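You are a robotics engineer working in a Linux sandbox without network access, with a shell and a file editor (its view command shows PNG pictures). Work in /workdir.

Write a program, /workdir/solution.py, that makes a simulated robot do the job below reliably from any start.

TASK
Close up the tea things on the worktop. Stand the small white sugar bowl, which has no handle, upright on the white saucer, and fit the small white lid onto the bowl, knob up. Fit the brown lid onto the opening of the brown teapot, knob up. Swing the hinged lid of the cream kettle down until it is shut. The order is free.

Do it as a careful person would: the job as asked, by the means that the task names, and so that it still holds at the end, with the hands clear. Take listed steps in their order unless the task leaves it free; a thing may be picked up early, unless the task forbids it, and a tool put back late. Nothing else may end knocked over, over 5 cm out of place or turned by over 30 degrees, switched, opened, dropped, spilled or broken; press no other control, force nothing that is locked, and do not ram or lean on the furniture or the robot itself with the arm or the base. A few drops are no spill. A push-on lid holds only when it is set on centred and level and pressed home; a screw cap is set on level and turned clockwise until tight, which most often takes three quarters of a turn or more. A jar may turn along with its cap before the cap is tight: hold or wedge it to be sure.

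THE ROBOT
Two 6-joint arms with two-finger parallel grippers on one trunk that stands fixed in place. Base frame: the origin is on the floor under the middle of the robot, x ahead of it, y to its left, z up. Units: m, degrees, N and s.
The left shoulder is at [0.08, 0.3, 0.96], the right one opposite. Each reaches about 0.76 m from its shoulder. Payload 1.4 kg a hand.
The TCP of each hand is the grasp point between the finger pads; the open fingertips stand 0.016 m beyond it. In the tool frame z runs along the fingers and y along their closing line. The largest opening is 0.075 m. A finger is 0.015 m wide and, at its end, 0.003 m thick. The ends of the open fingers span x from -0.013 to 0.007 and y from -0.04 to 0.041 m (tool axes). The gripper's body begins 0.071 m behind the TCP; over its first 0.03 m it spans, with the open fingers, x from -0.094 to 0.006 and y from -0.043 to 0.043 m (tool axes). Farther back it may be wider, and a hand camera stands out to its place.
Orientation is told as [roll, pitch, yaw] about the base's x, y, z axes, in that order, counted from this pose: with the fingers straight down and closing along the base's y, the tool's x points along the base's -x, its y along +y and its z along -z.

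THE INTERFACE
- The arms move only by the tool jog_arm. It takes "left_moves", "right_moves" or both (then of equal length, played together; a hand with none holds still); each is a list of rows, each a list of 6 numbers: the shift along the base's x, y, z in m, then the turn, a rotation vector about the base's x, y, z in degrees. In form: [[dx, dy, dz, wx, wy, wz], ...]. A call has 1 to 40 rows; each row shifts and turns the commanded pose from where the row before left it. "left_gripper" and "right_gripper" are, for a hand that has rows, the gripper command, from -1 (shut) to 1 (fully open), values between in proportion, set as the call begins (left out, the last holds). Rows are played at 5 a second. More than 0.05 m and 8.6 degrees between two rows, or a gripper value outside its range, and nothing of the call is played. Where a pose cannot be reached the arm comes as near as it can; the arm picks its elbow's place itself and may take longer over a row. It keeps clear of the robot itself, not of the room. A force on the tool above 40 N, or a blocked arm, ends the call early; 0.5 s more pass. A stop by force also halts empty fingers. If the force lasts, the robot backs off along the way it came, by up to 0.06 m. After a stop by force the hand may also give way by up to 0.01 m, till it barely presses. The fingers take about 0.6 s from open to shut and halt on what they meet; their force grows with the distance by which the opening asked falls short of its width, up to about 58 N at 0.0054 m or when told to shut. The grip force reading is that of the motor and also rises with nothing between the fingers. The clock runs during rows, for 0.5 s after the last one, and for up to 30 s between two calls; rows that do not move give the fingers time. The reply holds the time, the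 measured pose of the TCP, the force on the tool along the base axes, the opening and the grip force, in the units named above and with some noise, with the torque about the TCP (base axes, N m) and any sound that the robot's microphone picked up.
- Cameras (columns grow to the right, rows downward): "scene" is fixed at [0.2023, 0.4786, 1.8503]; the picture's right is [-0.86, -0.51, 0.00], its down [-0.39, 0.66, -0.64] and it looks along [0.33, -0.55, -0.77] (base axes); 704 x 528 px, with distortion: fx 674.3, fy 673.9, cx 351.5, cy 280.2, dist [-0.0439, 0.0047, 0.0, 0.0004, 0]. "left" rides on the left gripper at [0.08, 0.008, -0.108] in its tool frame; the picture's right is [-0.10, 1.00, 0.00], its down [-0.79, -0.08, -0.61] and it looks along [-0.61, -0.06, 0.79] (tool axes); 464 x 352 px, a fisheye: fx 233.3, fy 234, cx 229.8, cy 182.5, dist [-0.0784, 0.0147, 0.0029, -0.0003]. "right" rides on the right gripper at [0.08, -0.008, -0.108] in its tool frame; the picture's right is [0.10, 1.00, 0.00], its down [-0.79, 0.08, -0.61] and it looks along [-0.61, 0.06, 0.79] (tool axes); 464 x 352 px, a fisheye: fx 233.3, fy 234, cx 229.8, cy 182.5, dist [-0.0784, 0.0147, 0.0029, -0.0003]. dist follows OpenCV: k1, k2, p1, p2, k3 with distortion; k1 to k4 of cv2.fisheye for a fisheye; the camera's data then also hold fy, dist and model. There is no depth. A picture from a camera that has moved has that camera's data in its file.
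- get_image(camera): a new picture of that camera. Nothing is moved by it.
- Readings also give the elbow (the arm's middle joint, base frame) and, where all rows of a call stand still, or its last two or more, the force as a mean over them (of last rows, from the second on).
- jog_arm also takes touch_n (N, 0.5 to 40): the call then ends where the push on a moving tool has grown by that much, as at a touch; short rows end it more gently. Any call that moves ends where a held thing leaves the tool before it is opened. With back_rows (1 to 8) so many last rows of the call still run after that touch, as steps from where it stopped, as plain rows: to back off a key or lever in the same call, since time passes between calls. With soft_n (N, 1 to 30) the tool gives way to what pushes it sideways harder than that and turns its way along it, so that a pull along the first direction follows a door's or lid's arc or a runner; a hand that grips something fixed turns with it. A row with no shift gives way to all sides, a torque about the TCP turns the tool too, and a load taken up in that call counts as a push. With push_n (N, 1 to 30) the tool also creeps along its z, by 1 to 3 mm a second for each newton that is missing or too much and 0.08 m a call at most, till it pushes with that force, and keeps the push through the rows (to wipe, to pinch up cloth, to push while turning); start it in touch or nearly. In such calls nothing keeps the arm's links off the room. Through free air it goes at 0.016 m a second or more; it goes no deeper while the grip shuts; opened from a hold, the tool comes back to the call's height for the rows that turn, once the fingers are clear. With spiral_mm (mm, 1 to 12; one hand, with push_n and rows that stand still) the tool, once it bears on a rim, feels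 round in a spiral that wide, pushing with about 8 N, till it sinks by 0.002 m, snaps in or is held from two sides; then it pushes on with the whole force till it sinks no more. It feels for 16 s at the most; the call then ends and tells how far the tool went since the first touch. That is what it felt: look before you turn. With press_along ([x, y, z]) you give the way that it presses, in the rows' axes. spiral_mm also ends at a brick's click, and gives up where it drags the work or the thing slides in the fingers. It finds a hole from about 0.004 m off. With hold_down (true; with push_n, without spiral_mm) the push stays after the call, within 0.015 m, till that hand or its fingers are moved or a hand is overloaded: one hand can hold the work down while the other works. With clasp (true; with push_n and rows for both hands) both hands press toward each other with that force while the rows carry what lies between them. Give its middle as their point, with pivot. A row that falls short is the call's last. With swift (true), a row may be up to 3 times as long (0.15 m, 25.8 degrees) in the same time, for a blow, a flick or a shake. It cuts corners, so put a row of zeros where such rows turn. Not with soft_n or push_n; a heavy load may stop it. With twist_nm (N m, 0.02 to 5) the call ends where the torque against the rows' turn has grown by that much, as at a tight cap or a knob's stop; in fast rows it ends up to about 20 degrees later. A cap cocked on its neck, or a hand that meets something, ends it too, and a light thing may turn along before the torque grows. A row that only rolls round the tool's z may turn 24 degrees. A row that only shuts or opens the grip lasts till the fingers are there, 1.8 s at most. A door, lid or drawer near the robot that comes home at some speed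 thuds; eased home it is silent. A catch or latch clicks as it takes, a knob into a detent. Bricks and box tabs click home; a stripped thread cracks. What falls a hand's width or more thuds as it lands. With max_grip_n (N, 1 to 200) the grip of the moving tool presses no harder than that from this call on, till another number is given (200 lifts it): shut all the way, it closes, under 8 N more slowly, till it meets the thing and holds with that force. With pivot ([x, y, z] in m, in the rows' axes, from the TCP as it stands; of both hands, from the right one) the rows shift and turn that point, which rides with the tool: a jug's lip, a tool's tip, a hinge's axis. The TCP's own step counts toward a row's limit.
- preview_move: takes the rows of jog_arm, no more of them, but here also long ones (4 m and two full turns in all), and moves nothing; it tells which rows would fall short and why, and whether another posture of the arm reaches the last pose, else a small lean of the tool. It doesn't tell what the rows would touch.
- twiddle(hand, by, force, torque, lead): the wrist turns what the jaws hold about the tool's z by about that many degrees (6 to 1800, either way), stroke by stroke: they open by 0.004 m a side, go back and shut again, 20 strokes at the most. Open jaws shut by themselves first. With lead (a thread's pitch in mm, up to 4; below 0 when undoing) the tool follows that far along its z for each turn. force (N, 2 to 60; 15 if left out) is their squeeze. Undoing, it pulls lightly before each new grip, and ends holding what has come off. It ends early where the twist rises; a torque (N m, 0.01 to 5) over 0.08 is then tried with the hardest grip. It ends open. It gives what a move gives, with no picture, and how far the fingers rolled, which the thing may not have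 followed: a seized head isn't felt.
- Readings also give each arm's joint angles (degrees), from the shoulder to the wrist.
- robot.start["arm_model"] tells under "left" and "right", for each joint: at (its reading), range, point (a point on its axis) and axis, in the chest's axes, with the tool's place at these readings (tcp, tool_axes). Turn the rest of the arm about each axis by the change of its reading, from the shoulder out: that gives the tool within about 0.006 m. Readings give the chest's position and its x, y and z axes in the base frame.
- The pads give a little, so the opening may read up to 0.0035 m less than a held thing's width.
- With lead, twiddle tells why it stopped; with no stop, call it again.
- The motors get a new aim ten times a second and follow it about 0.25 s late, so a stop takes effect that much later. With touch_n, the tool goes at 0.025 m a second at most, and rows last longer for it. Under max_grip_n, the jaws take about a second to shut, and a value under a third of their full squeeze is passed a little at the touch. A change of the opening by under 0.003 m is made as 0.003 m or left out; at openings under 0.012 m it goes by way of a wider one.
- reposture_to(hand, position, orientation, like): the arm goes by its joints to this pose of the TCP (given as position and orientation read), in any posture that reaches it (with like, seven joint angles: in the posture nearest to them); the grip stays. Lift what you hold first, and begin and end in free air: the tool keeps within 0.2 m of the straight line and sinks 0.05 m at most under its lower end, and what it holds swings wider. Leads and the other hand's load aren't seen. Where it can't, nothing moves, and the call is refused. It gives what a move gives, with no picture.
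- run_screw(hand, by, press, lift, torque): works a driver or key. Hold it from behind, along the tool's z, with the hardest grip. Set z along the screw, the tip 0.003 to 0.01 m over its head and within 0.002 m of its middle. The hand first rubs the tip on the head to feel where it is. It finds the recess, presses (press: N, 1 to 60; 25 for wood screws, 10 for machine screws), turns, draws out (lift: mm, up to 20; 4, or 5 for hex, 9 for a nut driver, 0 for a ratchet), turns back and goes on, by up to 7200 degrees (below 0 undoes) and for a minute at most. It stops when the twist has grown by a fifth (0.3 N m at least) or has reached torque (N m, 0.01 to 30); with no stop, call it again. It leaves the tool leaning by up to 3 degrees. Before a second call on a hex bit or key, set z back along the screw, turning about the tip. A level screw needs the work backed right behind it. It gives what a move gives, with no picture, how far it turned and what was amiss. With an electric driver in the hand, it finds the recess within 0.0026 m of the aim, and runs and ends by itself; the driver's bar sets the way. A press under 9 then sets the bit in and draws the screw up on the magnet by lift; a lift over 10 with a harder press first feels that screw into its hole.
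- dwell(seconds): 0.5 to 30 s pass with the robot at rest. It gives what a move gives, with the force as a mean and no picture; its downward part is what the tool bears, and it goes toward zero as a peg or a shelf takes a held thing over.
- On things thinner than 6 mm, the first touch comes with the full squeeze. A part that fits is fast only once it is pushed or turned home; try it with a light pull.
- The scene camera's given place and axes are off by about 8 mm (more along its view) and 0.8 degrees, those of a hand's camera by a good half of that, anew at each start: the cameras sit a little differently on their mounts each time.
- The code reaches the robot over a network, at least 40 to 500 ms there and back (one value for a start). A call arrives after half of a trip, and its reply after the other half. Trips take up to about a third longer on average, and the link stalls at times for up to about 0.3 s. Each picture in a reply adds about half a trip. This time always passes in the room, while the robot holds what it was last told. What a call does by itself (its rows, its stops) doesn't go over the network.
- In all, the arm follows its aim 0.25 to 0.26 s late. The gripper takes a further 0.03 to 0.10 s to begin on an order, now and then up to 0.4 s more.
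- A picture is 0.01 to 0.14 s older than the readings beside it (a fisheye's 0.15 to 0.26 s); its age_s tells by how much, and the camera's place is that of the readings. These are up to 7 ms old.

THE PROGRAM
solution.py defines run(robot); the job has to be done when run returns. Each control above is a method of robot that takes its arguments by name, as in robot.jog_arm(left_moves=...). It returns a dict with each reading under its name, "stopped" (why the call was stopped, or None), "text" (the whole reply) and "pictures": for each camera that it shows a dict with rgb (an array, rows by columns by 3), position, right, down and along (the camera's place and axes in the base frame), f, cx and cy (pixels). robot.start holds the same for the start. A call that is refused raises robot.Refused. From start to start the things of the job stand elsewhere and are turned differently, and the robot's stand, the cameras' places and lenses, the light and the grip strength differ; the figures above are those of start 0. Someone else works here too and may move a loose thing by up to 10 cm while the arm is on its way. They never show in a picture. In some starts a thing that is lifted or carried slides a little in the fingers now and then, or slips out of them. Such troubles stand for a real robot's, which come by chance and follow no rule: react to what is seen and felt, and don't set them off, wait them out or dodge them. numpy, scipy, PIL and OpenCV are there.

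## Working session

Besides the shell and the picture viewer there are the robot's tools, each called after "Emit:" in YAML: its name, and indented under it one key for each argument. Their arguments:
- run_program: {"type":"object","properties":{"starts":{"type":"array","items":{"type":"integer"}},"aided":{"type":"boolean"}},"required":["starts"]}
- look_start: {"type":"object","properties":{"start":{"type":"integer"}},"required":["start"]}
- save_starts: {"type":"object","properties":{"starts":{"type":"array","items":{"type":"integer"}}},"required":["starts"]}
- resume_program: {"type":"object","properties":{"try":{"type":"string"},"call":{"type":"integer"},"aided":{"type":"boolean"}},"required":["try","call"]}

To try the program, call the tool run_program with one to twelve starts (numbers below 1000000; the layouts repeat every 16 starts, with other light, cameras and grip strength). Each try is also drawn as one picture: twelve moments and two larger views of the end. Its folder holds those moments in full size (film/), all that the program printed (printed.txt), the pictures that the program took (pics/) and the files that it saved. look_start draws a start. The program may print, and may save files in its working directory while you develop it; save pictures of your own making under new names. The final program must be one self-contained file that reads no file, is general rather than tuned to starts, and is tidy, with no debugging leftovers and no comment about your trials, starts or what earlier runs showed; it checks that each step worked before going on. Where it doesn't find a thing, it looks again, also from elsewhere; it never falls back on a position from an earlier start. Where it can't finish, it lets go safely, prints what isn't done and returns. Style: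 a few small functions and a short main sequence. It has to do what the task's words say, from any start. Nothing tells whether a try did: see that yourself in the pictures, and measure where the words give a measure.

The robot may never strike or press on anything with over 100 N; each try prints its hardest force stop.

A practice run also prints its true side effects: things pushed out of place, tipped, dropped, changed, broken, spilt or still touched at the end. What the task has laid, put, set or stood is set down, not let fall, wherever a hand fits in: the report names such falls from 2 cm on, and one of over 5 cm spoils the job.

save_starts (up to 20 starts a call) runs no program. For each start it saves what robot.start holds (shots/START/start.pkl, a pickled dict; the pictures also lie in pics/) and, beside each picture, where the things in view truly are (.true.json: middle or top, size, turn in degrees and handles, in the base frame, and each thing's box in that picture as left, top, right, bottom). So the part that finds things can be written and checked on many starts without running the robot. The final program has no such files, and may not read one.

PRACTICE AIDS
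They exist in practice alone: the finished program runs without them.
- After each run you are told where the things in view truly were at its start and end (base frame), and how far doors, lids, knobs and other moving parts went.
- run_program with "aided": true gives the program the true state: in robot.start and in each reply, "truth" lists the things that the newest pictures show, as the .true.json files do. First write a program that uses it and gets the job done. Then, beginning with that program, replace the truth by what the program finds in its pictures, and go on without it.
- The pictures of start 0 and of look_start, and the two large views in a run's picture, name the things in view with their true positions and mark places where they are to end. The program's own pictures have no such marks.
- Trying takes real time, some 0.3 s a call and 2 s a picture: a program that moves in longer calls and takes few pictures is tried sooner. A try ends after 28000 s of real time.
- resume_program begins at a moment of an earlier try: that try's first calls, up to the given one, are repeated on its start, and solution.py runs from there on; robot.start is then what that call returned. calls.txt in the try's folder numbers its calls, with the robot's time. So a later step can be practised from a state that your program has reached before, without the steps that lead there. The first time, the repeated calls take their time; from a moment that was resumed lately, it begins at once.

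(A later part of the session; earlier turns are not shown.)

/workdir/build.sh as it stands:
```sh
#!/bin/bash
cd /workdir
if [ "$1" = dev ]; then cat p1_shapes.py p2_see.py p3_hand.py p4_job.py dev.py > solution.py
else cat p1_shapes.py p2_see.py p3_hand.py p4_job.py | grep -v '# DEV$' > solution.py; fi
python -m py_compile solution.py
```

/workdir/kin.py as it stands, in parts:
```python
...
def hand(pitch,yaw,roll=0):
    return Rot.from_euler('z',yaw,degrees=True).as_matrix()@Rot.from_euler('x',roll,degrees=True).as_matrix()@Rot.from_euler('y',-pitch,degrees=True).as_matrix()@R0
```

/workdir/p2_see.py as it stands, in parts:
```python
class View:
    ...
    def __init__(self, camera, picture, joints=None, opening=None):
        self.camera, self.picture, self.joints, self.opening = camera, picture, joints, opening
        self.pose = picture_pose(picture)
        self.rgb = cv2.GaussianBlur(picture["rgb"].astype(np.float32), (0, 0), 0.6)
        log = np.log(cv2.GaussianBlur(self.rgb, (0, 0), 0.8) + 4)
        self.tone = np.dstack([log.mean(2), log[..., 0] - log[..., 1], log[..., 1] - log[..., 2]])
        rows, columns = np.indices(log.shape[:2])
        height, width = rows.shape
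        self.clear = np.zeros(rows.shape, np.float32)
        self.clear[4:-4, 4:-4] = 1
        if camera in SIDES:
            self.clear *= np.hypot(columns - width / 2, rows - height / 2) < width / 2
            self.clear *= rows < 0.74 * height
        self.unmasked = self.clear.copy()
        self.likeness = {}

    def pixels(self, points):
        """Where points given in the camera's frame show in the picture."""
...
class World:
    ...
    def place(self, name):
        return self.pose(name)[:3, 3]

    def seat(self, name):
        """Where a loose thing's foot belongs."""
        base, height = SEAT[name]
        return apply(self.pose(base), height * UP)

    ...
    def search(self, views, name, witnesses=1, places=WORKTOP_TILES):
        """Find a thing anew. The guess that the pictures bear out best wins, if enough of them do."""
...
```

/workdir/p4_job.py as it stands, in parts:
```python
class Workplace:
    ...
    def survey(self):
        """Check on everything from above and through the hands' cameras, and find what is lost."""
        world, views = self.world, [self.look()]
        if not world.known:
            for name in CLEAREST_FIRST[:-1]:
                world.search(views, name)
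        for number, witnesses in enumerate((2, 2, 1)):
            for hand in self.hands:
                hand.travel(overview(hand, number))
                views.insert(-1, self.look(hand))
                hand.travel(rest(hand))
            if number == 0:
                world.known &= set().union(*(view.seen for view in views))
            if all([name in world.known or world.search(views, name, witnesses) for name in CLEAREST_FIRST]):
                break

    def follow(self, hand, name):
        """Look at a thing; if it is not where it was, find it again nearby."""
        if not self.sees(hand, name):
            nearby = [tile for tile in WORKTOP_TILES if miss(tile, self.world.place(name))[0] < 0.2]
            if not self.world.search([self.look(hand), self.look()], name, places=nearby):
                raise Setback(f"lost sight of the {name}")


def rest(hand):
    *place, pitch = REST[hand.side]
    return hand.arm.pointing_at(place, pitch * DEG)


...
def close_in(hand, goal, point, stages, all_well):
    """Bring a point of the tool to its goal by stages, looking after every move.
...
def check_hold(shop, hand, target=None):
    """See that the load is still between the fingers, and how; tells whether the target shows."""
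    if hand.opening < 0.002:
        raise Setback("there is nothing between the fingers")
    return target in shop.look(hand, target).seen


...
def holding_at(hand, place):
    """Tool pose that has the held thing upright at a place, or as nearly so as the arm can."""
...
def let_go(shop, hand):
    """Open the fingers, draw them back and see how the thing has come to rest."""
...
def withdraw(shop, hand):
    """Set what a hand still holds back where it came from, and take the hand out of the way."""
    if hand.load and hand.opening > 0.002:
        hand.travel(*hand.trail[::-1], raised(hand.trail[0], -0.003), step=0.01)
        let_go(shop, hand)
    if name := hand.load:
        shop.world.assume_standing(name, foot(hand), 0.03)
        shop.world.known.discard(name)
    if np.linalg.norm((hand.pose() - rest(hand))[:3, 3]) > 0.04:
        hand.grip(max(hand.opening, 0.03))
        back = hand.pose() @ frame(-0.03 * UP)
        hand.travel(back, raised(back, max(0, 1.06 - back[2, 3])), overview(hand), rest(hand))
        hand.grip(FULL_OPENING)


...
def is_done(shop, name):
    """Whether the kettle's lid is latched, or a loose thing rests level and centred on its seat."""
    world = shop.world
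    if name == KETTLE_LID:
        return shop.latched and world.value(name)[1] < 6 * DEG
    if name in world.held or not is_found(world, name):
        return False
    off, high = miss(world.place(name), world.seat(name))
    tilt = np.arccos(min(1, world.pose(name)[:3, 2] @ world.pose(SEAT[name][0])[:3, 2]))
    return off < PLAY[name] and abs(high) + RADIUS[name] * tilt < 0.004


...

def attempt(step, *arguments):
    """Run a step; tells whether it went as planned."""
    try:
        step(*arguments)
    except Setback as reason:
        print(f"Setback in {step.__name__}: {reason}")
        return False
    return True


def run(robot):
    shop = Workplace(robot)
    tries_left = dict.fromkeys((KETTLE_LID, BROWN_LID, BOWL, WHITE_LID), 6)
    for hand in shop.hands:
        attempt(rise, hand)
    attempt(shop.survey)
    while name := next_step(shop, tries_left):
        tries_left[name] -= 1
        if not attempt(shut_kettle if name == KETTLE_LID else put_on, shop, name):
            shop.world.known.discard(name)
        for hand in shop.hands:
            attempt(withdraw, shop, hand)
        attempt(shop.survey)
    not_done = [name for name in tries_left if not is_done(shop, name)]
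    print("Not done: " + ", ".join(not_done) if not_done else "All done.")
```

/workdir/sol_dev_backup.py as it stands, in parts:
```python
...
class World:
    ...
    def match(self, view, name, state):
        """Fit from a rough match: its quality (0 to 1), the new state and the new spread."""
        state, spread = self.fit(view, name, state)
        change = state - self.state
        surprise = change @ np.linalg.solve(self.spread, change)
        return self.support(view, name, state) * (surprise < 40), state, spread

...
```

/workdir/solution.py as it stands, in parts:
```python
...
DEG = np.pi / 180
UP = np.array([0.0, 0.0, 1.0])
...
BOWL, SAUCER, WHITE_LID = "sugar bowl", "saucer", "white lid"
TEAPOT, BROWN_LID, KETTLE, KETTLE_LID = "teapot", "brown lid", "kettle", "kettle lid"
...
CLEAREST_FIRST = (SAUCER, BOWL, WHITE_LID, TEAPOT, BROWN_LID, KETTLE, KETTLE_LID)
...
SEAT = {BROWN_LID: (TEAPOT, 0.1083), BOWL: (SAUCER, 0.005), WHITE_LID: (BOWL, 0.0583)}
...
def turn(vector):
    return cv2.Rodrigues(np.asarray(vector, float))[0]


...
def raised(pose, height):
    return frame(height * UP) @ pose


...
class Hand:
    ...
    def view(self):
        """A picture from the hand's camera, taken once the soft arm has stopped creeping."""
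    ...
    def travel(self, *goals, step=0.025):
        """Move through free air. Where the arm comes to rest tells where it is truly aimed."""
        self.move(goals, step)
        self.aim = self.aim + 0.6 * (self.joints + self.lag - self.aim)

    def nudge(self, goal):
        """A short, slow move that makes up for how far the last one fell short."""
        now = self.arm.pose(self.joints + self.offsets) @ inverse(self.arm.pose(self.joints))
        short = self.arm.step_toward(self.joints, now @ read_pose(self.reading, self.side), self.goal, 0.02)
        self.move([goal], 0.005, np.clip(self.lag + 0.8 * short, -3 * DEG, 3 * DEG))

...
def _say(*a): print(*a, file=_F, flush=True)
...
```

```bash
cd /workdir && python - <<'E'
import re,glob,numpy as np
R={'brown lid':42.6,'sugar bowl':44.7,'white lid':39}
out={k:[] for k in R}
for f in sorted(glob.glob('runs/02[1-7]*/trace.txt')):
    if '/022' in f or '/025' in f: continue
    for l in open(f):
        m=re.match(r'\s*(FINAL|LEFT) (.*?) to seat \[(.*?)\] tilt \[(.*?)\]',l)
        if m:
            p=np.array(m[3].split(),float); t=np.array(m[4].split(),float)
            if np.hypot(*p[:2])<20: out[m[2]].append((round(abs(p[2])+R[m[2]]*np.radians(np.hypot(*t)),1),round(np.hypot(*p[:2]),1),m[1][0],f[5:16]))
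for k,v in out.items():
    print(k,len(v),[(float(a),b,c) for a,_,b,c in sorted(v)[::-1][:6]], 'off',[float(x) for x in sorted(x[1] for x in v)[::-1][:5]])
E
grep -c "travel<pick_up" runs/02[1-7]*/trace.txt | tr '\n' ' '; grep -h -A12 "grip<let_go" runs/027_start37/trace.txt | grep -v 'view<' | head -12 | cut -c1-170;  grep "look.* s \|look.* r .*bro" runs/027_start37/trace.txt | tail -8 | cut -c1-150
```

```text
brown lid 52 [(5.4, 'L', '021_start5/'), (5.2, 'L', '021_start1/'), (4.9, 'F', '021_start5/'), (4.1, 'F', '021_start1/'), (3.9, 'L', '021_start0/'), (3.6, 'F', '027_start37')] off [5.6, 4.9, 4.9, 4.6, 4.4]
sugar bowl 51 [(2.0, 'L', '021_start1/'), (1.1, 'F', '021_start1/'), (1.0, 'L', '027_start22'), (1.0, 'L', '023_start8/'), (1.0, 'L', '024_start6/'), (1.0, 'L', '026_start28')] off [4.0, 3.5, 3.2, 2.9, 2.6]
white lid 52 [(1.9, 'F', '026_start21'), (1.7, 'L', '023_start4/'), (1.6, 'L', '026_start21'), (1.5, 'L', '027_start47'), (1.5, 'L', '021_start1/'), (1.5, 'L', '026_start20')] off [2.0, 2.0, 1.9, 1.8, 1.8]
runs/021_start0/trace.txt:6 runs/021_start1/trace.txt:6 runs/021_start5/trace.txt:8 runs/022_start2/trace.txt:10 runs/022_start3/trace.txt:6 runs/022_start4/trace.txt:6 runs/022_start6/trace.txt:10 runs/022_start7/trace.txt:6 runs/022_start8/trace.txt:6 runs/023_start10/trace.txt:5 runs/023_start11/trace.txt:3 runs/023_start4/trace.txt:3 runs/023_start8/trace.txt:3 runs/023_start9/trace.txt:6 runs/024_start12/trace.txt:3 runs/024_start13/trace.txt:3 runs/024_start14/trace.txt:5 runs/024_start15/trace.txt:3 runs/024_start6/trace.txt:3 runs/024_start9/trace.txt:5 runs/025_start9/trace.txt:0 runs/026_start16/trace.txt:4 runs/026_start20/trace.txt:3 runs/026_start21/trace.txt:3 runs/026_start25/trace.txt:3 runs/026_start28/trace.txt:5 runs/026_start31/trace.txt:3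 runs/027_start17/trace.txt:3 runs/027_start18/trace.txt:3 runs/027_start19/trace.txt:3 runs/027_start22/trace.txt:3 runs/027_start37/trace.txt:3 runs/027_start47/trace.txt:3 #103 t223 r grip<let_go p [ 648 -307 1060] o [  4 -55  -4] w38.7 
#104 t225 r travel<let_go p [ 618 -306 1068] o [  4 -54  -4] w38.7 
   look27 r tea+55,75>74 bro+41,75 ket+51,71>67 kl+43,89 miss [ -1.1   0.3 -10.6] c0.1 
#107 t229 r travel<let_go p [ 596 -306 1081] o [  4 -53  -4] w38.7 
   look28 r tea+55,72>69 bro+34,70>72 ket+59,78 kl+47,86 miss [ 3.  -0.1 -4.7] c0.0 
   LEFT brown lid to seat [-4.4 -1.2 -0.3] tilt [-4.  -0.4] TRUE [-2  0  1] 0
#110 t232 r grip<withdraw p [ 596 -306 1081] o [  4 -53  -4] w38.7 
#111 t237 r travel<withdraw p [ 298 -305 1102] o [  2 -31  -4] w38.7 
#112 t239 r grip<withdraw p [ 298 -305 1102] o [  2 -31  -4] w74.7 
   look29 s sau+94,95 sug+82,92 whi+82,94 tea+54,60>66 bro+39,53 ket+64,74>78 kl+65,74 
#114 t244 l travel<survey p [ 323  213 1094] o [  2 -26 -21] w75.0 
--
   look62 r sau+72,95 sug+58,87 whi+83,90 tea+55,77 bro+47,84 miss [-2.4 -1.  -0.7] c0.1 
   look63 r sau+71,91 sug+57,86 whi+82,88 tea+51,77 bro+45,78 miss [1.3 1.1 3.3] c0.1 
   look64 r sau+71,92 sug+61,86 whi+85,88 tea+54,75 bro+46,78 miss [-0.4  0.1 -1. ] c0.1 
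   look65 r sau+69,91 sug+56,91 whi+63,70>74 tea+46,74>75 bro+34,78 miss [0.4 0.6 2.6] c0.0 
   look66 r sau+70,95 sug+55,93 whi+64,72>72 tea+52,71>74 bro+44,81 miss [-1.4  0.1 -1.4] c0.1 
   look67 r sau+72,95 sug+58,94 whi+62,69>69 tea+57,77 bro+49,79 miss [-0.6 -0.5 -2.2] c0.1 
   look68 s sau+81,94 sug+60,87 whi+60,84 tea+55,58>65 bro+38,51 ket+67,78 kl+65,72 
   look70 r sau+74,95 sug+60,89 whi+65,70 tea+63,76 bro-17,0 ket+53,87 kl+56,92 miss [-1.6 -0.2  0.9] c0.1 
```

```bash
cd /workdir && python - <<'E'
s=open('p4_job.py').read()
old=s[s.index("            if number == 0:\n"):s.index("    def follow(self")]
new='''            if number == 0:
                world.known &= set().union(*(view.seen for view in views))
            # The kettle's lid is easily mistaken till it has been seen from the higher places.
            for name in CLEAREST_FIRST:
                if name not in world.known and (number or name != KETTLE_LID):
                    world.search(views, name, witnesses)
            if world.known == set(CLEAREST_FIRST):
                break

'''
s=s.replace(old,new)
s=s.replace('''        hand.travel(*hand.trail[::-1], raised(hand.trail[0], -0.003), step=0.01)
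        let_go(shop, hand)
''','''        for goal in (*hand.trail[::-1], raised(hand.trail[0], -0.003)):
            attempt(hand.travel, goal, step=0.01)
        let_go(shop, hand)
''')
old=s[s.index("def attempt(step"):s.index("def run(robot)")]
s=s.replace(old,'')
s=s.replace('''def rest(hand):''','''def attempt(action, *arguments, **options):
    """Run a part of the job; tells whether it went as planned."""
    try:
        action(*arguments, **options)
    except (Setback, np.linalg.LinAlgError) as reason:
        print(f"Setback in {action.__name__}: {reason}")
        return False
    return True


def rest(hand):''')
s=s.replace("RADIUS[name] * tilt < 0.004","RADIUS[name] * tilt < 0.0045")
open('p4_job.py','w').write(s)
s=open('p2_see.py').read()
s=s.replace("        self.likeness = {}\n\n    def pixels","        self.likeness, self.seen = {}, set()\n\n    def pixels")
open('p2_see.py','w').write(s)
E
cat > inject.py <<'E'

# fault injection (development only): the first time, each loose thing is let go off its seat
_lower = lower_onto_seat; _spoilt = set()
def lower_onto_seat(shop, hand, name):
    if name in _spoilt: return _lower(shop, hand, name)
    _spoilt.add(name); world = shop.world
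    k = int(abs(shop.robot.start['left_position'][0]) * 1e4) + len(_spoilt)
    off = turn(k * 90 * DEG * UP)[:, 0] * (0.016 if name == BOWL else 0.007)
    _say('   INJECT', name, off * 1000)
    above = lambda h: holding_at(hand, world.seat(name) + off + h * UP)
    close_in(hand, above, lambda: world.place(name), [(0.028, 0.003, 0.01), (0.016, 0.002, 0.005)], lambda: check_hold(shop, hand, SEAT[name][0]) or True)
    hand.nudge(above(0.004)); check_hold(shop, hand, SEAT[name][0])
    return True
E
./build.sh dev && cat inject.py >> solution.py && python -m py_compile solution.py
```

```text
(no output)
```

Emit:
run_program:
  starts: [19,37,22]
  aided: true

```text
start 19: the program ran to its end; ended at 692 s after 415 calls; force stops 0; side effects: none; picture: runs/028_start19/film.png
truly, at the start (base frame, m): sugar bowl middle [0.55, 0.08, 0.942], turned 90.0 degrees; saucer middle [0.401, -0.092, 0.919], turned 114.0 degrees; sugar bowl lid middle [0.371, 0.143, 0.928], turned 105.0 degrees; teapot lid middle [0.386, -0.287, 0.93], turned -63.0 degrees; teapot middle [0.615, -0.253, 0.969], turned 106.0 degrees; kettle lid middle [0.699, 0.103, 1.166], turned to 81.8 degrees (shut 0.0, open 82.0); top pantry counter drawer middle [0.575, -0.119, 0.778], slid to 0.0 (shut 0.0, open 0.475); sponge middle [0.478, 0.19, 0.926]; mug middle [0.85, -0.182, 0.957], turned 90.0 degrees; kettle middle [0.7, 0.081, 1.008], turned 90.0 degrees; second pantry counter drawer middle [0.575, -0.119, 0.634], slid to 0.0 (shut 0.0, open 0.475)
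truly, at the end (base frame, m): sugar bowl middle [0.4, -0.091, 0.947], turned 70.0 degrees; saucer middle [0.401, -0.092, 0.919], turned 114.0 degrees; sugar bowl lid middle [0.4, -0.091, 0.991], turned 97.0 degrees; teapot lid middle [0.614, -0.254, 1.04], turned -63.0 degrees; teapot middle [0.615, -0.253, 0.969], turned 106.0 degrees; kettle lid middle [0.698, 0.053, 1.109], turned to -0.0 degrees (shut 0.0, open 82.0); sponge middle [0.478, 0.19, 0.926]
truly, parts that move: kettle lid turns from 0 (shut) to 82 (open) degrees: 81.8 at the start, -0 to 81.8 on the way, -0 at the end; top pantry counter drawer slides from 0 (shut) to 475 (open) mm: 0 at the start, 0 to 0 on the way, 0 at the end; second pantry counter drawer slides from 0 (shut) to 475 (open) mm: 0 at the start, 0 to 0 on the way, 0 at the end; kettle switch turns from 0 (shut) to 14 (open) degrees: 0 at the start, 0 to 0 on the way, 0 at the end
Setback in put_on: stopped in row 8 (right hand): the held thing left the tool; the commanded pose is now the measured one
All done.
pics 121 cpu 49

start 37: the program ran to its end; ended at 739 s after 446 calls; force stops 0; side effects: none; picture: runs/028_start37/film.png
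truly, at the start (base frame, m): sugar bowl middle [0.55, -0.02, 0.942], turned 90.0 degrees; saucer middle [0.405, -0.185, 0.919], turned 12.0 degrees; sugar bowl lid middle [0.43, -0.03, 0.928], turned 90.0 degrees; teapot lid middle [0.429, -0.471, 0.93], turned 132.0 degrees; teapot middle [0.657, -0.306, 0.969], turned 139.0 degrees; kettle lid middle [0.699, 0.003, 1.166], turned to 81.8 degrees (shut 0.0, open 82.0); sponge middle [0.478, 0.09, 0.926]
truly, at the end (base frame, m): sugar bowl middle [0.407, -0.183, 0.947], turned 59.0 degrees; saucer middle [0.405, -0.185, 0.919], turned 12.0 degrees; sugar bowl lid middle [0.406, -0.183, 0.991], turned 62.0 degrees; teapot lid middle [0.653, -0.305, 1.039], turned 155.0 degrees; teapot middle [0.657, -0.306, 0.969], turned 139.0 degrees; kettle lid middle [0.702, -0.048, 1.109], turned to -0.0 degrees (shut 0.0, open 82.0); top pantry counter drawer middle [0.575, -0.219, 0.778], slid to 0.0 (shut 0.0, open 0.475)
truly, parts that move: kettle lid turns from 0 (shut) to 82 (open) degrees: 81.8 at the start, -0 to 81.8 on the way, -0 at the end; top pantry counter drawer slides from 0 (shut) to 475 (open) mm: 0 at the start, 0 to 0 on the way, 0 at the end; kettle switch turns from 0 (shut) to 14 (open) degrees: 0 at the start, 0 to 0 on the way, 0 at the end; second pantry counter drawer slides from 0 (shut) to 475 (open) mm: 0 at the start, 0 to 0 on the way, 0 at the end
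All done.
pics 132 cpu 56

start 22: the program ran to its end; ended at 842 s after 529 calls; force stops 0; side effects: none; picture: runs/028_start22/film.png
truly, at the start (base frame, m): sugar bowl middle [0.55, 0.08, 0.942], turned 90.0 degrees; saucer middle [0.42, -0.06, 0.919], turned 90.0 degrees; sugar bowl lid middle [0.406, 0.084, 0.928], turned -87.0 degrees; teapot lid middle [0.405, -0.222, 0.93], turned 170.0 degrees; teapot middle [0.652, -0.227, 0.969], turned 104.0 degrees; kettle lid middle [0.699, 0.103, 1.166], turned to 81.8 degrees (shut 0.0, open 82.0); top pantry counter drawer middle [0.575, -0.119, 0.778], slid to 0.0 (shut 0.0, open 0.475); sponge middle [0.478, 0.19, 0.926]; mug middle [0.85, -0.182, 0.957], turned 90.0 degrees; kettle middle [0.7, 0.081, 1.008], turned 90.0 degrees; second pantry counter drawer middle [0.575, -0.119, 0.634], slid to 0.0 (shut 0.0, open 0.475)
truly, at the end (base frame, m): sugar bowl middle [0.422, -0.06, 0.947], turned 68.0 degrees; saucer middle [0.418, -0.06, 0.919], turned 90.0 degrees; sugar bowl lid middle [0.422, -0.059, 0.991], turned -110.0 degrees; teapot lid middle [0.652, -0.222, 1.039], turned 168.0 degrees; teapot middle [0.65, -0.227, 0.969], turned 104.0 degrees; kettle lid middle [0.695, 0.054, 1.109], turned to -0.0 degrees (shut 0.0, open 82.0); sponge middle [0.478, 0.19, 0.926]
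truly, parts that move: kettle lid turns from 0 (shut) to 82 (open) degrees: 81.8 at the start, 0 to 81.8 on the way, -0 at the end; top pantry counter drawer slides from 0 (shut) to 475 (open) mm: 0 at the start, 0 to 0 on the way, 0 at the end; second pantry counter drawer slides from 0 (shut) to 475 (open) mm: 0 at the start, 0 to 0 on the way, 0 at the end; kettle switch turns from 0 (shut) to 14 (open) degrees: 0 at the start, 0 to 0 on the way, 0 at the end
Setback in put_on: the brown lid keeps moving
All done.
pics 158 cpu 66
```

```bash
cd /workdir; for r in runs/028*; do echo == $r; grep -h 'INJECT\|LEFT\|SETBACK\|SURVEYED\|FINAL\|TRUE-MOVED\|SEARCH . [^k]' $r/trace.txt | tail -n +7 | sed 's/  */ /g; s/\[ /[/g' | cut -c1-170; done
```

```text
== runs/028_start19
 SURVEYED done: ['kettle lid'] unknown: set()
!! SETBACK stopped in row 8 (right hand): the held thing left the tool; the commanded pose is now the measured one travel<carry
 SEARCH 3 brown lid True [([76, 62, 50], [382, -290, 910]), ([76, 62, 49], [382, -290, 910]), ([76, 62, 49], [382, -290, 910]), ([76, 62, 49], [382, -290, 910])]
 SURVEYED done: ['kettle lid'] unknown: set()
 INJECT brown lid [-0. -7. 0.]
 TRUE-MOVED brown lid [0.614, -0.258, 1.046] -> [0.614, -0.254, 1.04] tilt 13
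 LEFT brown lid to seat [-5.2 -3.5 2.3] tilt [-1.6 2.4] TRUE [0 -4 2] 13
 SURVEYED done: ['kettle lid', 'brown lid'] unknown: set()
 INJECT sugar bowl [16. 0. 0.]
 LEFT sugar bowl to seat [11. 2.5 1.1] tilt [-0. -0.2] TRUE [12 2 -1] 0
 SURVEYED done: ['kettle lid', 'brown lid'] unknown: set()
 LEFT sugar bowl to seat [0.1 0.8 0.2] tilt [-0.1 0.1] TRUE [0 1 -1] 0
 SURVEYED done: ['kettle lid', 'brown lid', 'sugar bowl'] unknown: set()
 INJECT white lid [0. 7. 0.]
 TRUE-MOVED white lid [0.401, -0.084, 0.998] -> [0.401, -0.088, 0.996] tilt 11
 LEFT white lid to seat [-2.7 8.6 6.9] tilt [-0.5 -5.7] TRUE [0 3 5] 11
 SURVEYED done: ['kettle lid', 'brown lid', 'sugar bowl'] unknown: set()
 LEFT white lid to seat [1.1 0.8 -0.6] tilt [0.8 0.8] TRUE [0 0 0] 0
 SURVEYED done: ['kettle lid', 'brown lid', 'sugar bowl', 'white lid'] unknown: set()
FINAL brown lid to seat [0.5 -3. 1.3] tilt [-0.1 2.6] TRUE [0 -4 2] 13
FINAL sugar bowl to seat [-1.2 0.8 0.4] tilt [-0. 0.3] TRUE [-1 1 -1] 0
FINAL white lid to seat [0.3 0.2 0.1] tilt [0.6 0.6] TRUE [0 0 0] 0
== runs/028_start22
 SURVEYED done: ['kettle lid'] unknown: set()
 INJECT brown lid [-0. 7. 0.]
 TRUE-MOVED brown lid [0.651, -0.217, 1.046] -> [0.651, -0.22, 1.04] tilt 13
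 LEFT brown lid to seat [2. 5. 1.5] tilt [0.7 -6.1] TRUE [0 4 2] 13
 SURVEYED done: ['kettle lid'] unknown: set()
!! SETBACK the brown lid keeps moving pick_up
 SEARCH 3 brown lid True [([43, 29, 0], [650, -217, 1020]), ([37, 26, 0], [649, -219, 1022]), ([19, 2, 0], [701, -146, 910]), ([3, 2, 0], [770, -370, 910])]
 SURVEYED done: ['kettle lid'] unknown: set()
 LEFT brown lid to seat [1.6 1.2 0.5] tilt [0. 0.] TRUE [3 2 1] 0
 SURVEYED done: ['kettle lid', 'brown lid'] unknown: set()
 INJECT sugar bowl [-16. 0. 0.]
 TRUE-MOVED sugar bowl [0.403, -0.061, 0.953] -> [0.407, -0.061, 0.947] tilt 0
 LEFT sugar bowl to seat [-13.8 0.4 1.5] tilt [0.2 -0.1] TRUE [-13 -1 -1] 0
 SURVEYED done: ['kettle lid', 'brown lid'] unknown: set()
 LEFT sugar bowl to seat [2.1 -0.1 -0.1] tilt [-0.1 0.1] TRUE [2 0 -1] 0
 SURVEYED done: ['kettle lid', 'brown lid', 'sugar bowl'] unknown: set()
 INJECT white lid [0. -7. 0.]
 TRUE-MOVED white lid [0.419, -0.067, 0.999] -> [0.42, -0.064, 0.996] tilt 12
 LEFT white lid to seat [-0.7 -7.6 5.3] tilt [1.8 11.1] TRUE [0 -4 5] 12
 SURVEYED done: ['kettle lid', 'brown lid', 'sugar bowl'] unknown: set()
 LEFT white lid to seat [1.6 1.8 -0.4] tilt [0.8 0.6] TRUE [0 1 0] 0
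 SURVEYED done: ['kettle lid', 'brown lid', 'sugar bowl', 'white lid'] unknown: set()
FINAL brown lid to seat [3.5 1.8 0.1] tilt [1.2 -0. ] TRUE [3 2 1] 0
FINAL sugar bowl to seat [3.2 0.1 0.1] tilt [0. 0.2] TRUE [4 0 -1] 0
FINAL white lid to seat [0.5 1. 0.3] tilt [0.7 0.5] TRUE [0 1 0] 0
== runs/028_start37
 SURVEYED done: ['kettle lid'] unknown: set()
 INJECT brown lid [-7. 0. 0.]
 TRUE-MOVED brown lid [0.647, -0.303, 1.046] -> [0.651, -0.303, 1.04] tilt 9
 LEFT brown lid to seat [-7.6 0.5 1.3] tilt [1. -1.7] TRUE [-4 1 2] 9
 SURVEYED done: ['kettle lid'] unknown: set()
 LEFT brown lid to seat [-0.9 -1.4 -0.1] tilt [1.4 -0.4] TRUE [-2 -1 1] 0
 SURVEYED done: ['kettle lid', 'brown lid'] unknown: set()
 INJECT sugar bowl [-0. -16. 0.]
 TRUE-MOVED sugar bowl [0.405, -0.201, 0.953] -> [0.405, -0.198, 0.947] tilt 0
 LEFT sugar bowl to seat [0.2 -12.4 0.2] tilt [0. -0.] TRUE [0 -13 -1] 0
 SURVEYED done: ['kettle lid', 'brown lid'] unknown: set()
 LEFT sugar bowl to seat [2.1 1.3 0.1] tilt [-0.3 0.1] TRUE [2 1 -1] 0
 SURVEYED done: ['kettle lid', 'brown lid', 'sugar bowl'] unknown: set()
 INJECT white lid [7. -0. 0.]
 TRUE-MOVED white lid [0.415, -0.185, 0.998] -> [0.411, -0.185, 0.996] tilt 14
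 LEFT white lid to seat [9.4 -1.5 5. ] tilt [-12.5 2.2] TRUE [4 -1 5] 14
 SURVEYED done: ['kettle lid', 'brown lid', 'sugar bowl'] unknown: set()
 LEFT white lid to seat [0.3 0.9 -0.9] tilt [0.6 0.3] TRUE [-1 0 0] 0
 SURVEYED done: ['kettle lid', 'brown lid', 'sugar bowl', 'white lid'] unknown: set()
FINAL brown lid to seat [-1.3 -3.5 0.1] tilt [2.6 -0.3] TRUE [-2 -1 1] 0
FINAL sugar bowl to seat [2.1 1.4 0.3] tilt [-0.3 0. ] TRUE [2 2 -1] 0
FINAL white lid to seat [-0.4 0.8 0. ] tilt [0.4 0.3] TRUE [-1 0 0] 0
```

```bash
cd /workdir; cat show.py; for s in 19 22 37; do grep -v 'view<' runs/028_start$s/trace.txt | awk '/INJECT brown/{f=1} f&&/look|LEFT|grip<let/{print} /SURVEYED/&&f{exit}' | sed 's/  */ /g; s/\[ /[/g' | cut -c1-150 | tail -7; echo; done
```

```text
# show.py RUN idx:names ...   names: s b w t r(brown lid) k l(kettle lid) f ; '-' = whole picture; trailing '.' = no dots
exec(open('off.py').read())
N=dict(s=SAUCER,b=BOWL,w=WHITE_LID,t=TEAPOT,r=BROWN_LID,k=KETTLE,l=KETTLE_LID,f=FINGERS); ims=[]
for a in sys.argv[1:]:
    if ':' not in a: st,L,W=load_log(a); continue
    i,n=a.split(':'); v=restore(W,L[int(i)])
    if n=='-': im=cv2.resize(overlay(W,v),(600,450),interpolation=cv2.INTER_AREA); cv2.putText(im,a,(5,20),0,.6,(255,255,0),2); ims.append(im)
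    else: ims.append(zoom(W,v,[N[c] for c in n.strip('.')],dots='.' not in n,label=a))
montage(ims,3 if len(ims)!=4 else 2)
#142 t285 r grip<let_go p [608 -258 1066] o [0 -47 4] w38.6 
 look37 r tea+53,74>74 bro+43,45>43 ket+53,77 kl+49,96 miss [1.3 -1.3 -8.6] c0.0 
 look38 r sug+32,63>63 tea+56,80 bro+50,49>49 ket+57,82 kl+73,95 miss [0.8 -0.8 -2.2] c0.0 
 LEFT brown lid to seat [-5.2 -3.5 2.3] tilt [-1.6 2.4] TRUE [0 -4 2] 13
 look39 s sau+94,98 sug+83,89 whi+81,93 tea+61,70>70 bro-42,31 ket+68,79 kl+70,60 
 look40 l sau+96,97 sug+69,84 whi+85,94 tea+56,97 ket+53,74>72 kl+82,77 miss [-0.1 3. 0.9] c0.1 
 look41 r sau+93,97 sug+65,83 whi+89,88 tea+64,73>73 bro+37,58 ket+42,76 miss [-1.7 -0.8 1. ] c0.0 

#108 t228 r grip<let_go p [642 -217 1068] o [0 -54 6] w38.8 
 look28 r tea+48,66>66 bro+35,46>44 ket+52,72>73 kl+39,87 miss [0.5 0.8 -11.4] c0.1 
 look29 r sug+32,61>61 tea+43,65>65 bro+44,48>46 ket+54,77 kl+49,89 miss [0.2 -0.4 -4.9] c0.1 
 LEFT brown lid to seat [2. 5. 1.5] tilt [0.7 -6.1] TRUE [0 4 2] 13
 look30 s sau+95,98 sug+85,95 whi+85,93 tea+58,71>72 bro+41,67 ket+68,80 kl+65,74 
 look31 l sau+95,97 sug+70,85 whi+86,89 tea+40,69>69 ket+52,71>68 kl+74,81 miss [-0.2 2.4 -0.1] c0.1 
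 look32 r sau+93,96 sug+64,80 whi+88,87 tea+59,72>74 bro+49,72 ket+50,77 miss [-1. -0. 0.6] c0.1 

#118 t255 r grip<let_go p [642 -304 1068] o [4 -55 -4] w38.7 
 look31 r tea+57,67>68 bro+39,71>76 ket+55,75>69 kl+43,86 miss [1.1 0.4 -10.5] c0.0 
 look32 r tea+58,69>67 bro+31,62>68 ket+60,80 kl+54,88 miss [-2.4 0.3 -3.9] c0.1 
 LEFT brown lid to seat [-7.6 0.5 1.3] tilt [1. -1.7] TRUE [-4 1 2] 9
 look33 s sau+94,94 sug+82,92 whi+81,94 tea+53,64>66 bro+40,50 ket+64,65>77 kl+64,74 
 look34 l sau+93,95 sug+67,83 whi+87,85 tea+50,83 ket+52,73>74 kl+75,87 miss [1.7 2.4 -0.2] c0.1 
 look35 r sau+93,96 sug+73,84 whi+87,85 tea+66,82 bro-22,28 ket+51,80 kl+56,91 miss [0.7 0.3 2.8] c0.0 
```

```bash
cd /workdir && python show.py 028_start19 37:r 38:r 39:r 41:r 028_start37 31:r 32:r 33:r 35:r 028_start22 29:r
```

```text
(no output)
```

View /workdir/v/a.png

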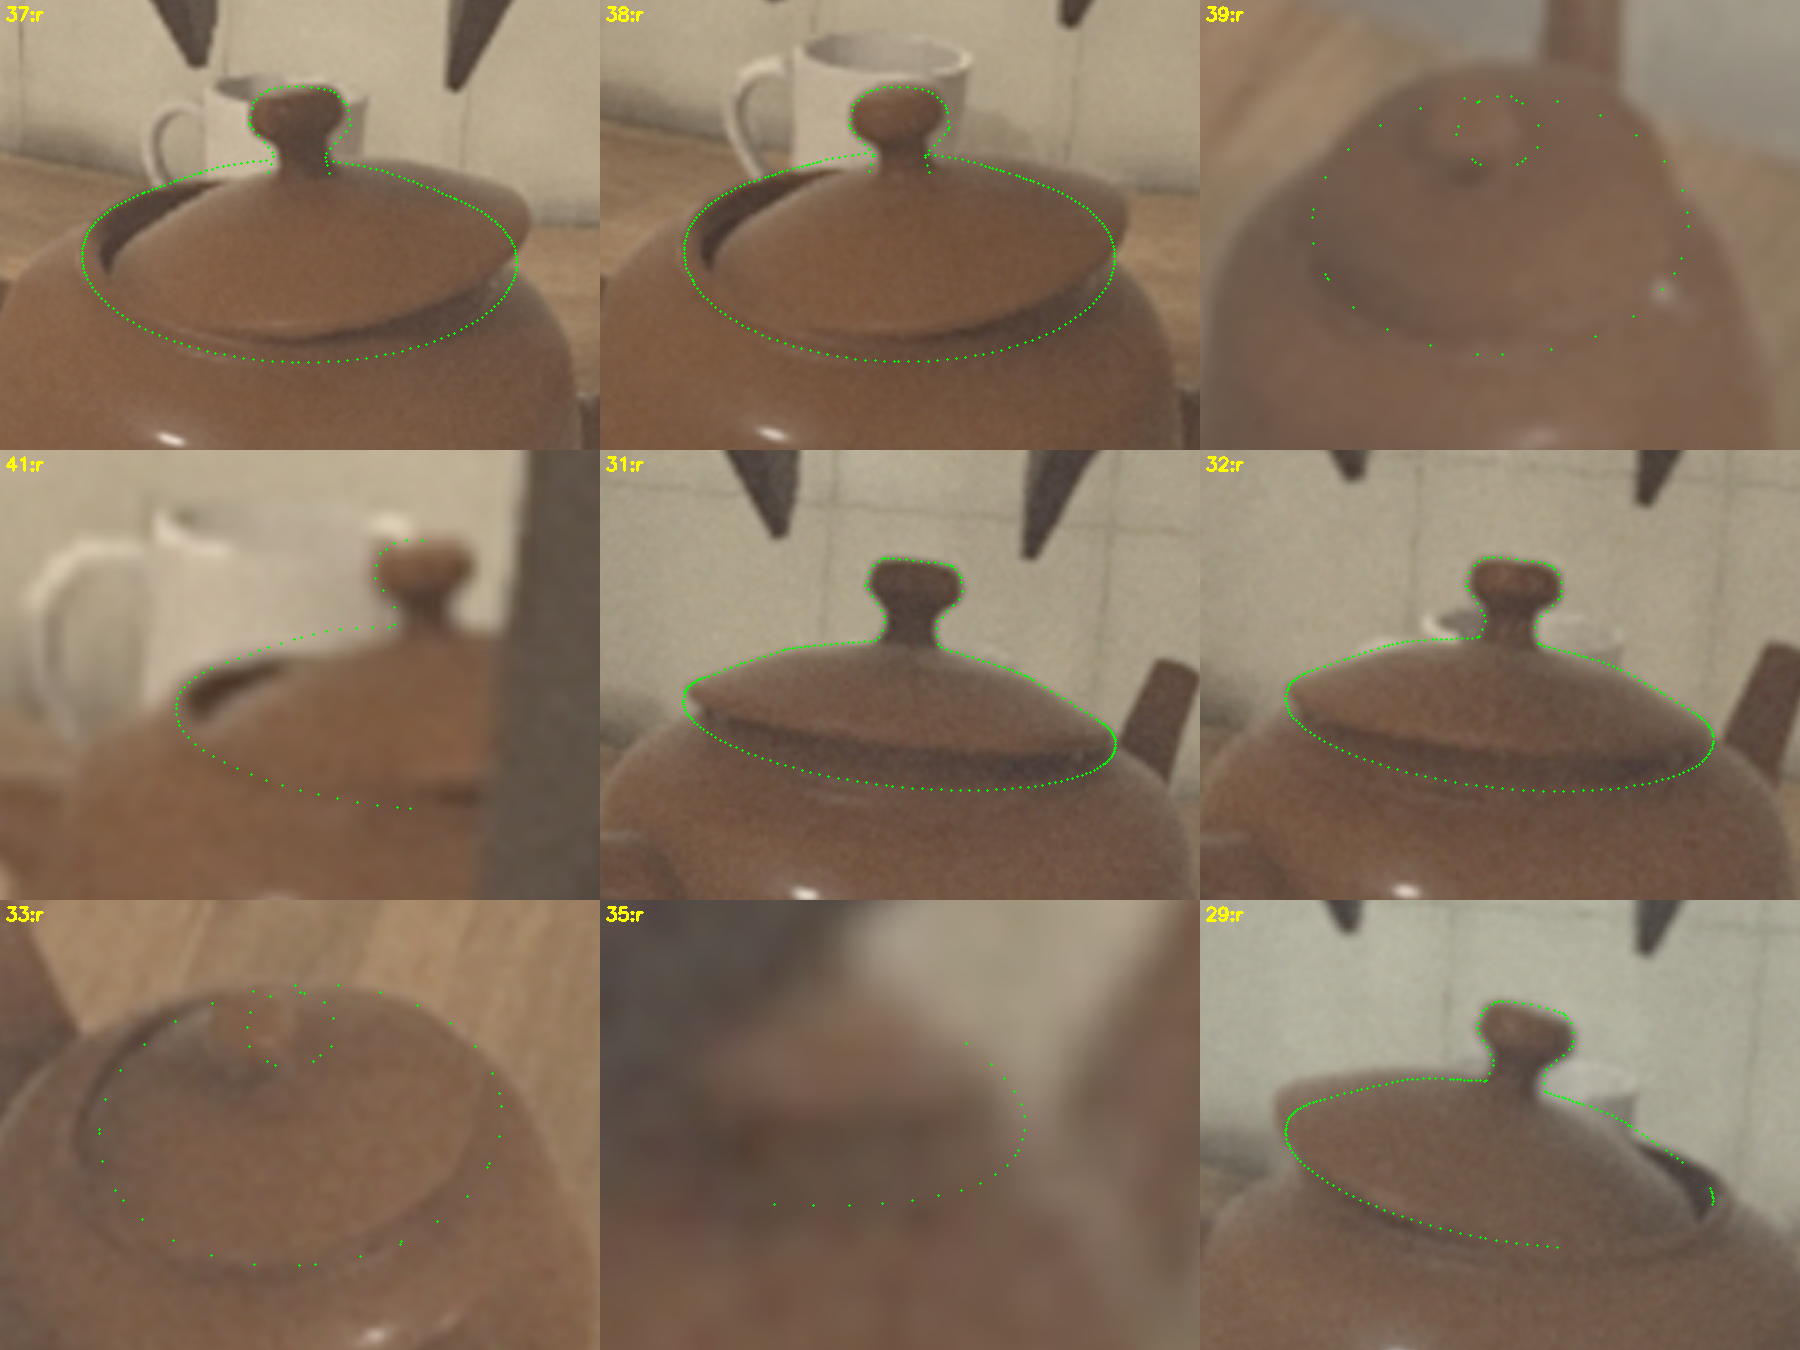

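```bash
cd /workdir && cat off.py | head -60; cat replay.py
```

```text
import pickle,glob,time,json,sys
exec(open('p1_shapes.py').read()); exec(open('p2_see.py').read())
np.set_printoptions(precision=2,suppress=True,linewidth=190)
TN={'sugar bowl':BOWL,'saucer':SAUCER,'sugar bowl lid':WHITE_LID,'teapot lid':BROWN_LID,'teapot':TEAPOT}
def truth(things):
    T={TN[t['name']]:np.r_[t['centre'][:2],t['foot_top_z'][0]] for t in things if t['name'] in TN}
    for t in things:
        if t['name']=='kettle lid': T[KETTLE]=np.r_[t['pivot'][:2],.91]-[0,HINGE_RADIUS,0]
    return T
def overlay(world,view,names=None,S=2,state=None):
    im=cv2.resize(view.picture['rgb'],None,fx=S,fy=S,interpolation=cv2.INTER_CUBIC).copy()
    for n in names or [t for t in world.things() if world.in_sight(view,t)]+(['fingers'] if view.camera in SIDES else []):
        for u in world.marks(view,n,world.state if state is None else state)[1]: cv2.circle(im,tuple(np.round((u+.5)*S-.5).astype(int).tolist()),1,(0,255,0),-1)
    return im[::-1,::-1] if view.camera in SIDES else im
def montage(ims,cols,path='v/a.png'):
    ims=list(ims); h=max(i.shape[0] for i in ims); w=max(i.shape[1] for i in ims)
    ims=[np.pad(i,((0,h-i.shape[0]),(0,w-i.shape[1]),(0,0))) for i in ims]
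    while len(ims)%cols: ims.append(ims[0]*0)
    cv2.imwrite(path,np.vstack([np.hstack(ims[i:i+cols]) for i in range(0,len(ims),cols)])[:,:,::-1])
def load_run(path):
    st,log=pickle.load(open(path+'/log.pkl','rb'))
    arms={k:Arm(st,k) for k in SIDES}; out=[]; last=st
    for k,side,p,R,r in log:
        if k=='jog': last=r
        else:
            for cam,pic in r['pictures'].items():
                v=View(cam,pic,*( (arms[cam].read_joints(last),last[cam+'_gripper_width']) if cam in SIDES else ()))
                v.truth=r.get('truth',[]); v.reading=last; out.append(v)
    return st,arms,out
def crop(W,v,n,size=450,state=None,pad=1.25,gamma=.8):
    state=W.state if state is None else state
    px=W.marks(v,n,state)[1]; c=(px.min(0)+px.max(0))/2; h=np.ptp(px,axis=0).max()/2*pad; S=size/2/h
    M=np.array([[S,0,size/2-S*c[0]],[0,S,size/2-S*c[1]]]); im=cv2.warpAffine(v.picture['rgb'],M,(size,size),flags=cv2.INTER_CUBIC)
    im=(255*(im/255.)**gamma).astype(np.uint8)
    for u in px: cv2.circle(im,tuple(np.round(M@[*u,1]).astype(int).tolist()),1,(0,255,0),-1)
    return im[::-1,::-1] if v.camera in SIDES else im
def load_log(run):
    st,L=pickle.load(open(glob.glob(f'runs/{run}*/log.pkl')[0],'rb')); return st,L,World({k:Arm(st,k) for k in SIDES})
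def restore(W,e):
    W.state,W.spread,W.known,W.held,W.wood=e['state'].copy(),e['spread'].copy(),set(e['known']),dict(e['held']),dict(e['wood']); W.aligned=set(SIDES)
    v=View(e['camera'],e['picture'],e['joints'],e['opening']); v.rate_colours(W.wood[v.camera])
    if v.camera in SIDES: v.mask_fingers(W.in_camera(v,[FINGERS],W.state)[0])
    return v
def zoom(W,v,names,size=(600,450),pad=1.3,gamma=.7,dots=True,label=''):
    px=np.vstack([W.marks(v,n,W.state)[1] for n in names]); 
    if len(px)<3: px=np.array([[0,0],v.rgb.shape[1::-1]])
    c=(px.min(0)+px.max(0))/2; S=min(np.array(size)/(np.ptp(px,axis=0)*pad+10))
    M=np.array([[S,0,size[0]/2-S*c[0]],[0,S,size[1]/2-S*c[1]]]); im=cv2.warpAffine(v.picture['rgb'],M,size,flags=cv2.INTER_CUBIC)
    im=(255*(im/255.)**gamma).astype(np.uint8)
    for k,n in enumerate(names if dots else []):
        for u in W.marks(v,n,W.state)[1]: cv2.circle(im,tuple(np.round(M@[*u,1]).astype(int).tolist()),1,[(0,255,0),(0,200,255),(255,0,255)][k%3],-1)
    im=(im[::-1,::-1] if v.camera in SIDES else im).copy(); cv2.putText(im,label,(5,20),0,.6,(255,255,0),2); return im
# replay.py RUNS... : redo the perception on logged looks; per-look errors against the truth
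exec(open('off.py').read())
import os
from multiprocessing import Pool
HALF={BOWL:.0323,SAUCER:.0088,WHITE_LID:.018,BROWN_LID:.020,TEAPOT:.0593}
def tfoot(t,up=UP):
    n=TN[t['name']]; return np.array(t['centre'])-HALF[n]*up+(.003*turn(t['yaw']*DEG*UP)[:,0] if n==TEAPOT else 0)
def replay(run):
    st,L,W=load_log(run); O=World(W.arms); out=[]; tool={}; prev=None; recs=[]; views=[]
    for i,e in enumerate(L):
        v=View(e['camera'],e['picture'],e['joints'],e['opening'])
        if v.camera in SIDES: tool[v.camera]=(v.joints,v.pose@inverse(W.arms[v.camera].mount))
        O.state,O.held=e['state0'],e['held']
        for n in PROFILE:
            sl=W.slots[n]
            if n in e['held'] and n not in W.held: s=e['held'][n][0]; W.assume_held(n,s,W.true_pose(s,*tool[s]))
            elif n not in e['held'] and n in W.held:
                s=W.held[n][0]; W.assume_standing(n,O.place(n)+(W.place(SEAT[n][0])-O.place(SEAT[n][0])),.003)
            elif n==KETTLE_LID and n in e['known'] and n in W.known and abs(e['state0'][sl]-prev['state'][sl])[1]>1.5*DEG: W.assume(n,[W.value(n)[0],e['state0'][sl][1]],[2*DEG,2*DEG])
        for n in CLEAREST_FIRST:
            sl=W.slots[n]
            if n==KETTLE_LID and 'kettle' in e['who'] and n not in W.known and not W.search(views[-5:],n,2): print(run,i,'klid',W.tried); W.assume(n,e['state0'][sl],3*DEG); W.known.add(n)
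            if n not in e['known']: W.known.discard(n)
            elif n==KETTLE_LID and n not in W.known: W.search(views[-5:],n,2) or print(run,i,'kettle lid not found')
            elif n!=KETTLE_LID and n not in W.held and n not in prev['held'] and (n not in W.known or np.abs(e['state0'][sl]-prev['state'][sl])[:3].max()>.008):
                places=WORKTOP_TILES
                if not W.search(views[-3:],n): print(run,i,n,'not found',W.tried)
        W.prepare(v); seen=W.observe(v,e.get('target')); prev=e; views.append(v)
        T={TN[t['name']]:t for t in e['truth'] if t['name'] in TN}; rec=dict(run=run,i=i,who=e['who'],cam=v.camera,notes=dict(W.notes),seen=seen,err={},held=list(W.held))
        for n,(b,h) in SEAT.items():
            if n in T and b in T and {n,b}<=W.known and (n not in W.held or W.held[n][0]==v.camera) and b not in W.held:
                Pz=W.true_pose(v.camera,*tool[v.camera])@W.pose(n) if n in W.held else W.pose(n)
                true=tfoot(T[n],Pz[:3,2] if T[n]['tilt'] else UP)-tfoot(T[b])-h*UP
                rec['err'][n]=(true*1000,(Pz[:3,3]-W.seat(n)-true)*1000,np.degrees(np.arccos(min(1,Pz[2,2]))),T[n]['tilt'],W.value(n).copy() if n in W.held else None)
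        rec['klid']=(W.value(KETTLE_LID)/DEG,[t['now'] for t in e['truth'] if t['name']=='kettle lid'])
        rec['kerr']=[(W.place(KETTLE)-W.place(BOWL)-np.r_[t['pivot'][:2],.91]+[0,HINGE_RADIUS,0]+tfoot(T[BOWL]))*1000 for t in e['truth'] if t['name']=='kettle lid' and BOWL in T and BOWL not in W.held and {BOWL,KETTLE}<=W.known]
        rec['abs']=(W.place(TEAPOT)-tfoot(T[TEAPOT]))[:2]*1000 if TEAPOT in T and TEAPOT in W.known else None
        recs.append(rec); e.update(state=W.state.copy(),spread=W.spread.copy(),held2=dict(W.held),seen=seen) if 0 else None
        rec.update(state=W.state.copy(),spread=W.spread.copy(),hold=dict(W.held))
    return recs
if __name__=='__main__':
    runs=[os.path.basename(r) for p in sys.argv[1:] for r in sorted(glob.glob(f'runs/{p}*'))]
    with Pool(2) as pool: R=pool.map(replay,runs)
    pickle.dump(dict(zip(runs,R)),open('replay.pkl','wb'))
    np.set_printoptions(precision=1)
    for n in SEAT:
        for label,f in (('held near',lambda r,t:n in r['held'] and np.linalg.norm(t)<40),('seated',lambda r,t:n not in r['held'] and np.linalg.norm(t)<8)):
            E=[(*r['err'][n][1],r['err'][n][2]-r['err'][n][3],r['run'][:3]+r['run'][9:],r['i']) for recs in R for r in recs if n in r['err'] and f(r,r['err'][n][0])]
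            if E and label=='seated': Z=np.array([(r['err'][n][0]+r['err'][n][1])[2] for recs in R for r in recs if n in r['err'] and f(r,r['err'][n][0])]); print('   est height',Z.mean().round(1),Z.min().round(1),Z.max().round(1))
            if E: A=np.array([e[:4] for e in E]); w=np.abs(A).max(1).argmax(); print(n,label,len(E),'mean',A.mean(0),'sd',A.std(0),'worst',A[w],E[w][4:])
    K=[r for recs in R for r in recs if 'kettle' in r['who'] and r['notes'].get(KETTLE_LID)]
    print('kettle step: lid seen',np.mean([KETTLE_LID in r['seen'] for r in K]).round(2),'kettle seen',np.mean([KETTLE in r['seen'] for r in K]).round(2),'angle err',np.round([max([abs(r['klid'][0][1]-r['klid'][1][0]) for r in recs if 'kettle' in r['who'] and r['klid'][1]]) for recs in R],1))
    print('kettle err at 3rd look',[[r['kerr'][0][:2].round().tolist() for r in recs[2:] if r['kerr']][:1] for recs in R])
    A=[v for recs in R for r in recs for v in r['notes'].values() if v and v[0]>.2]; print('mean quality',np.mean([max(v[1],v[2] or 0) for v in A]).round(4),'shifted',sum(v[2] is not None and v[2]>max(v[1]+.1,.6) for v in A),'of',len(A))
    print('abs drift',[np.max([np.linalg.norm(r['abs']) for r in recs[3:] if r['abs'] is not None]).round() for recs in R])
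```

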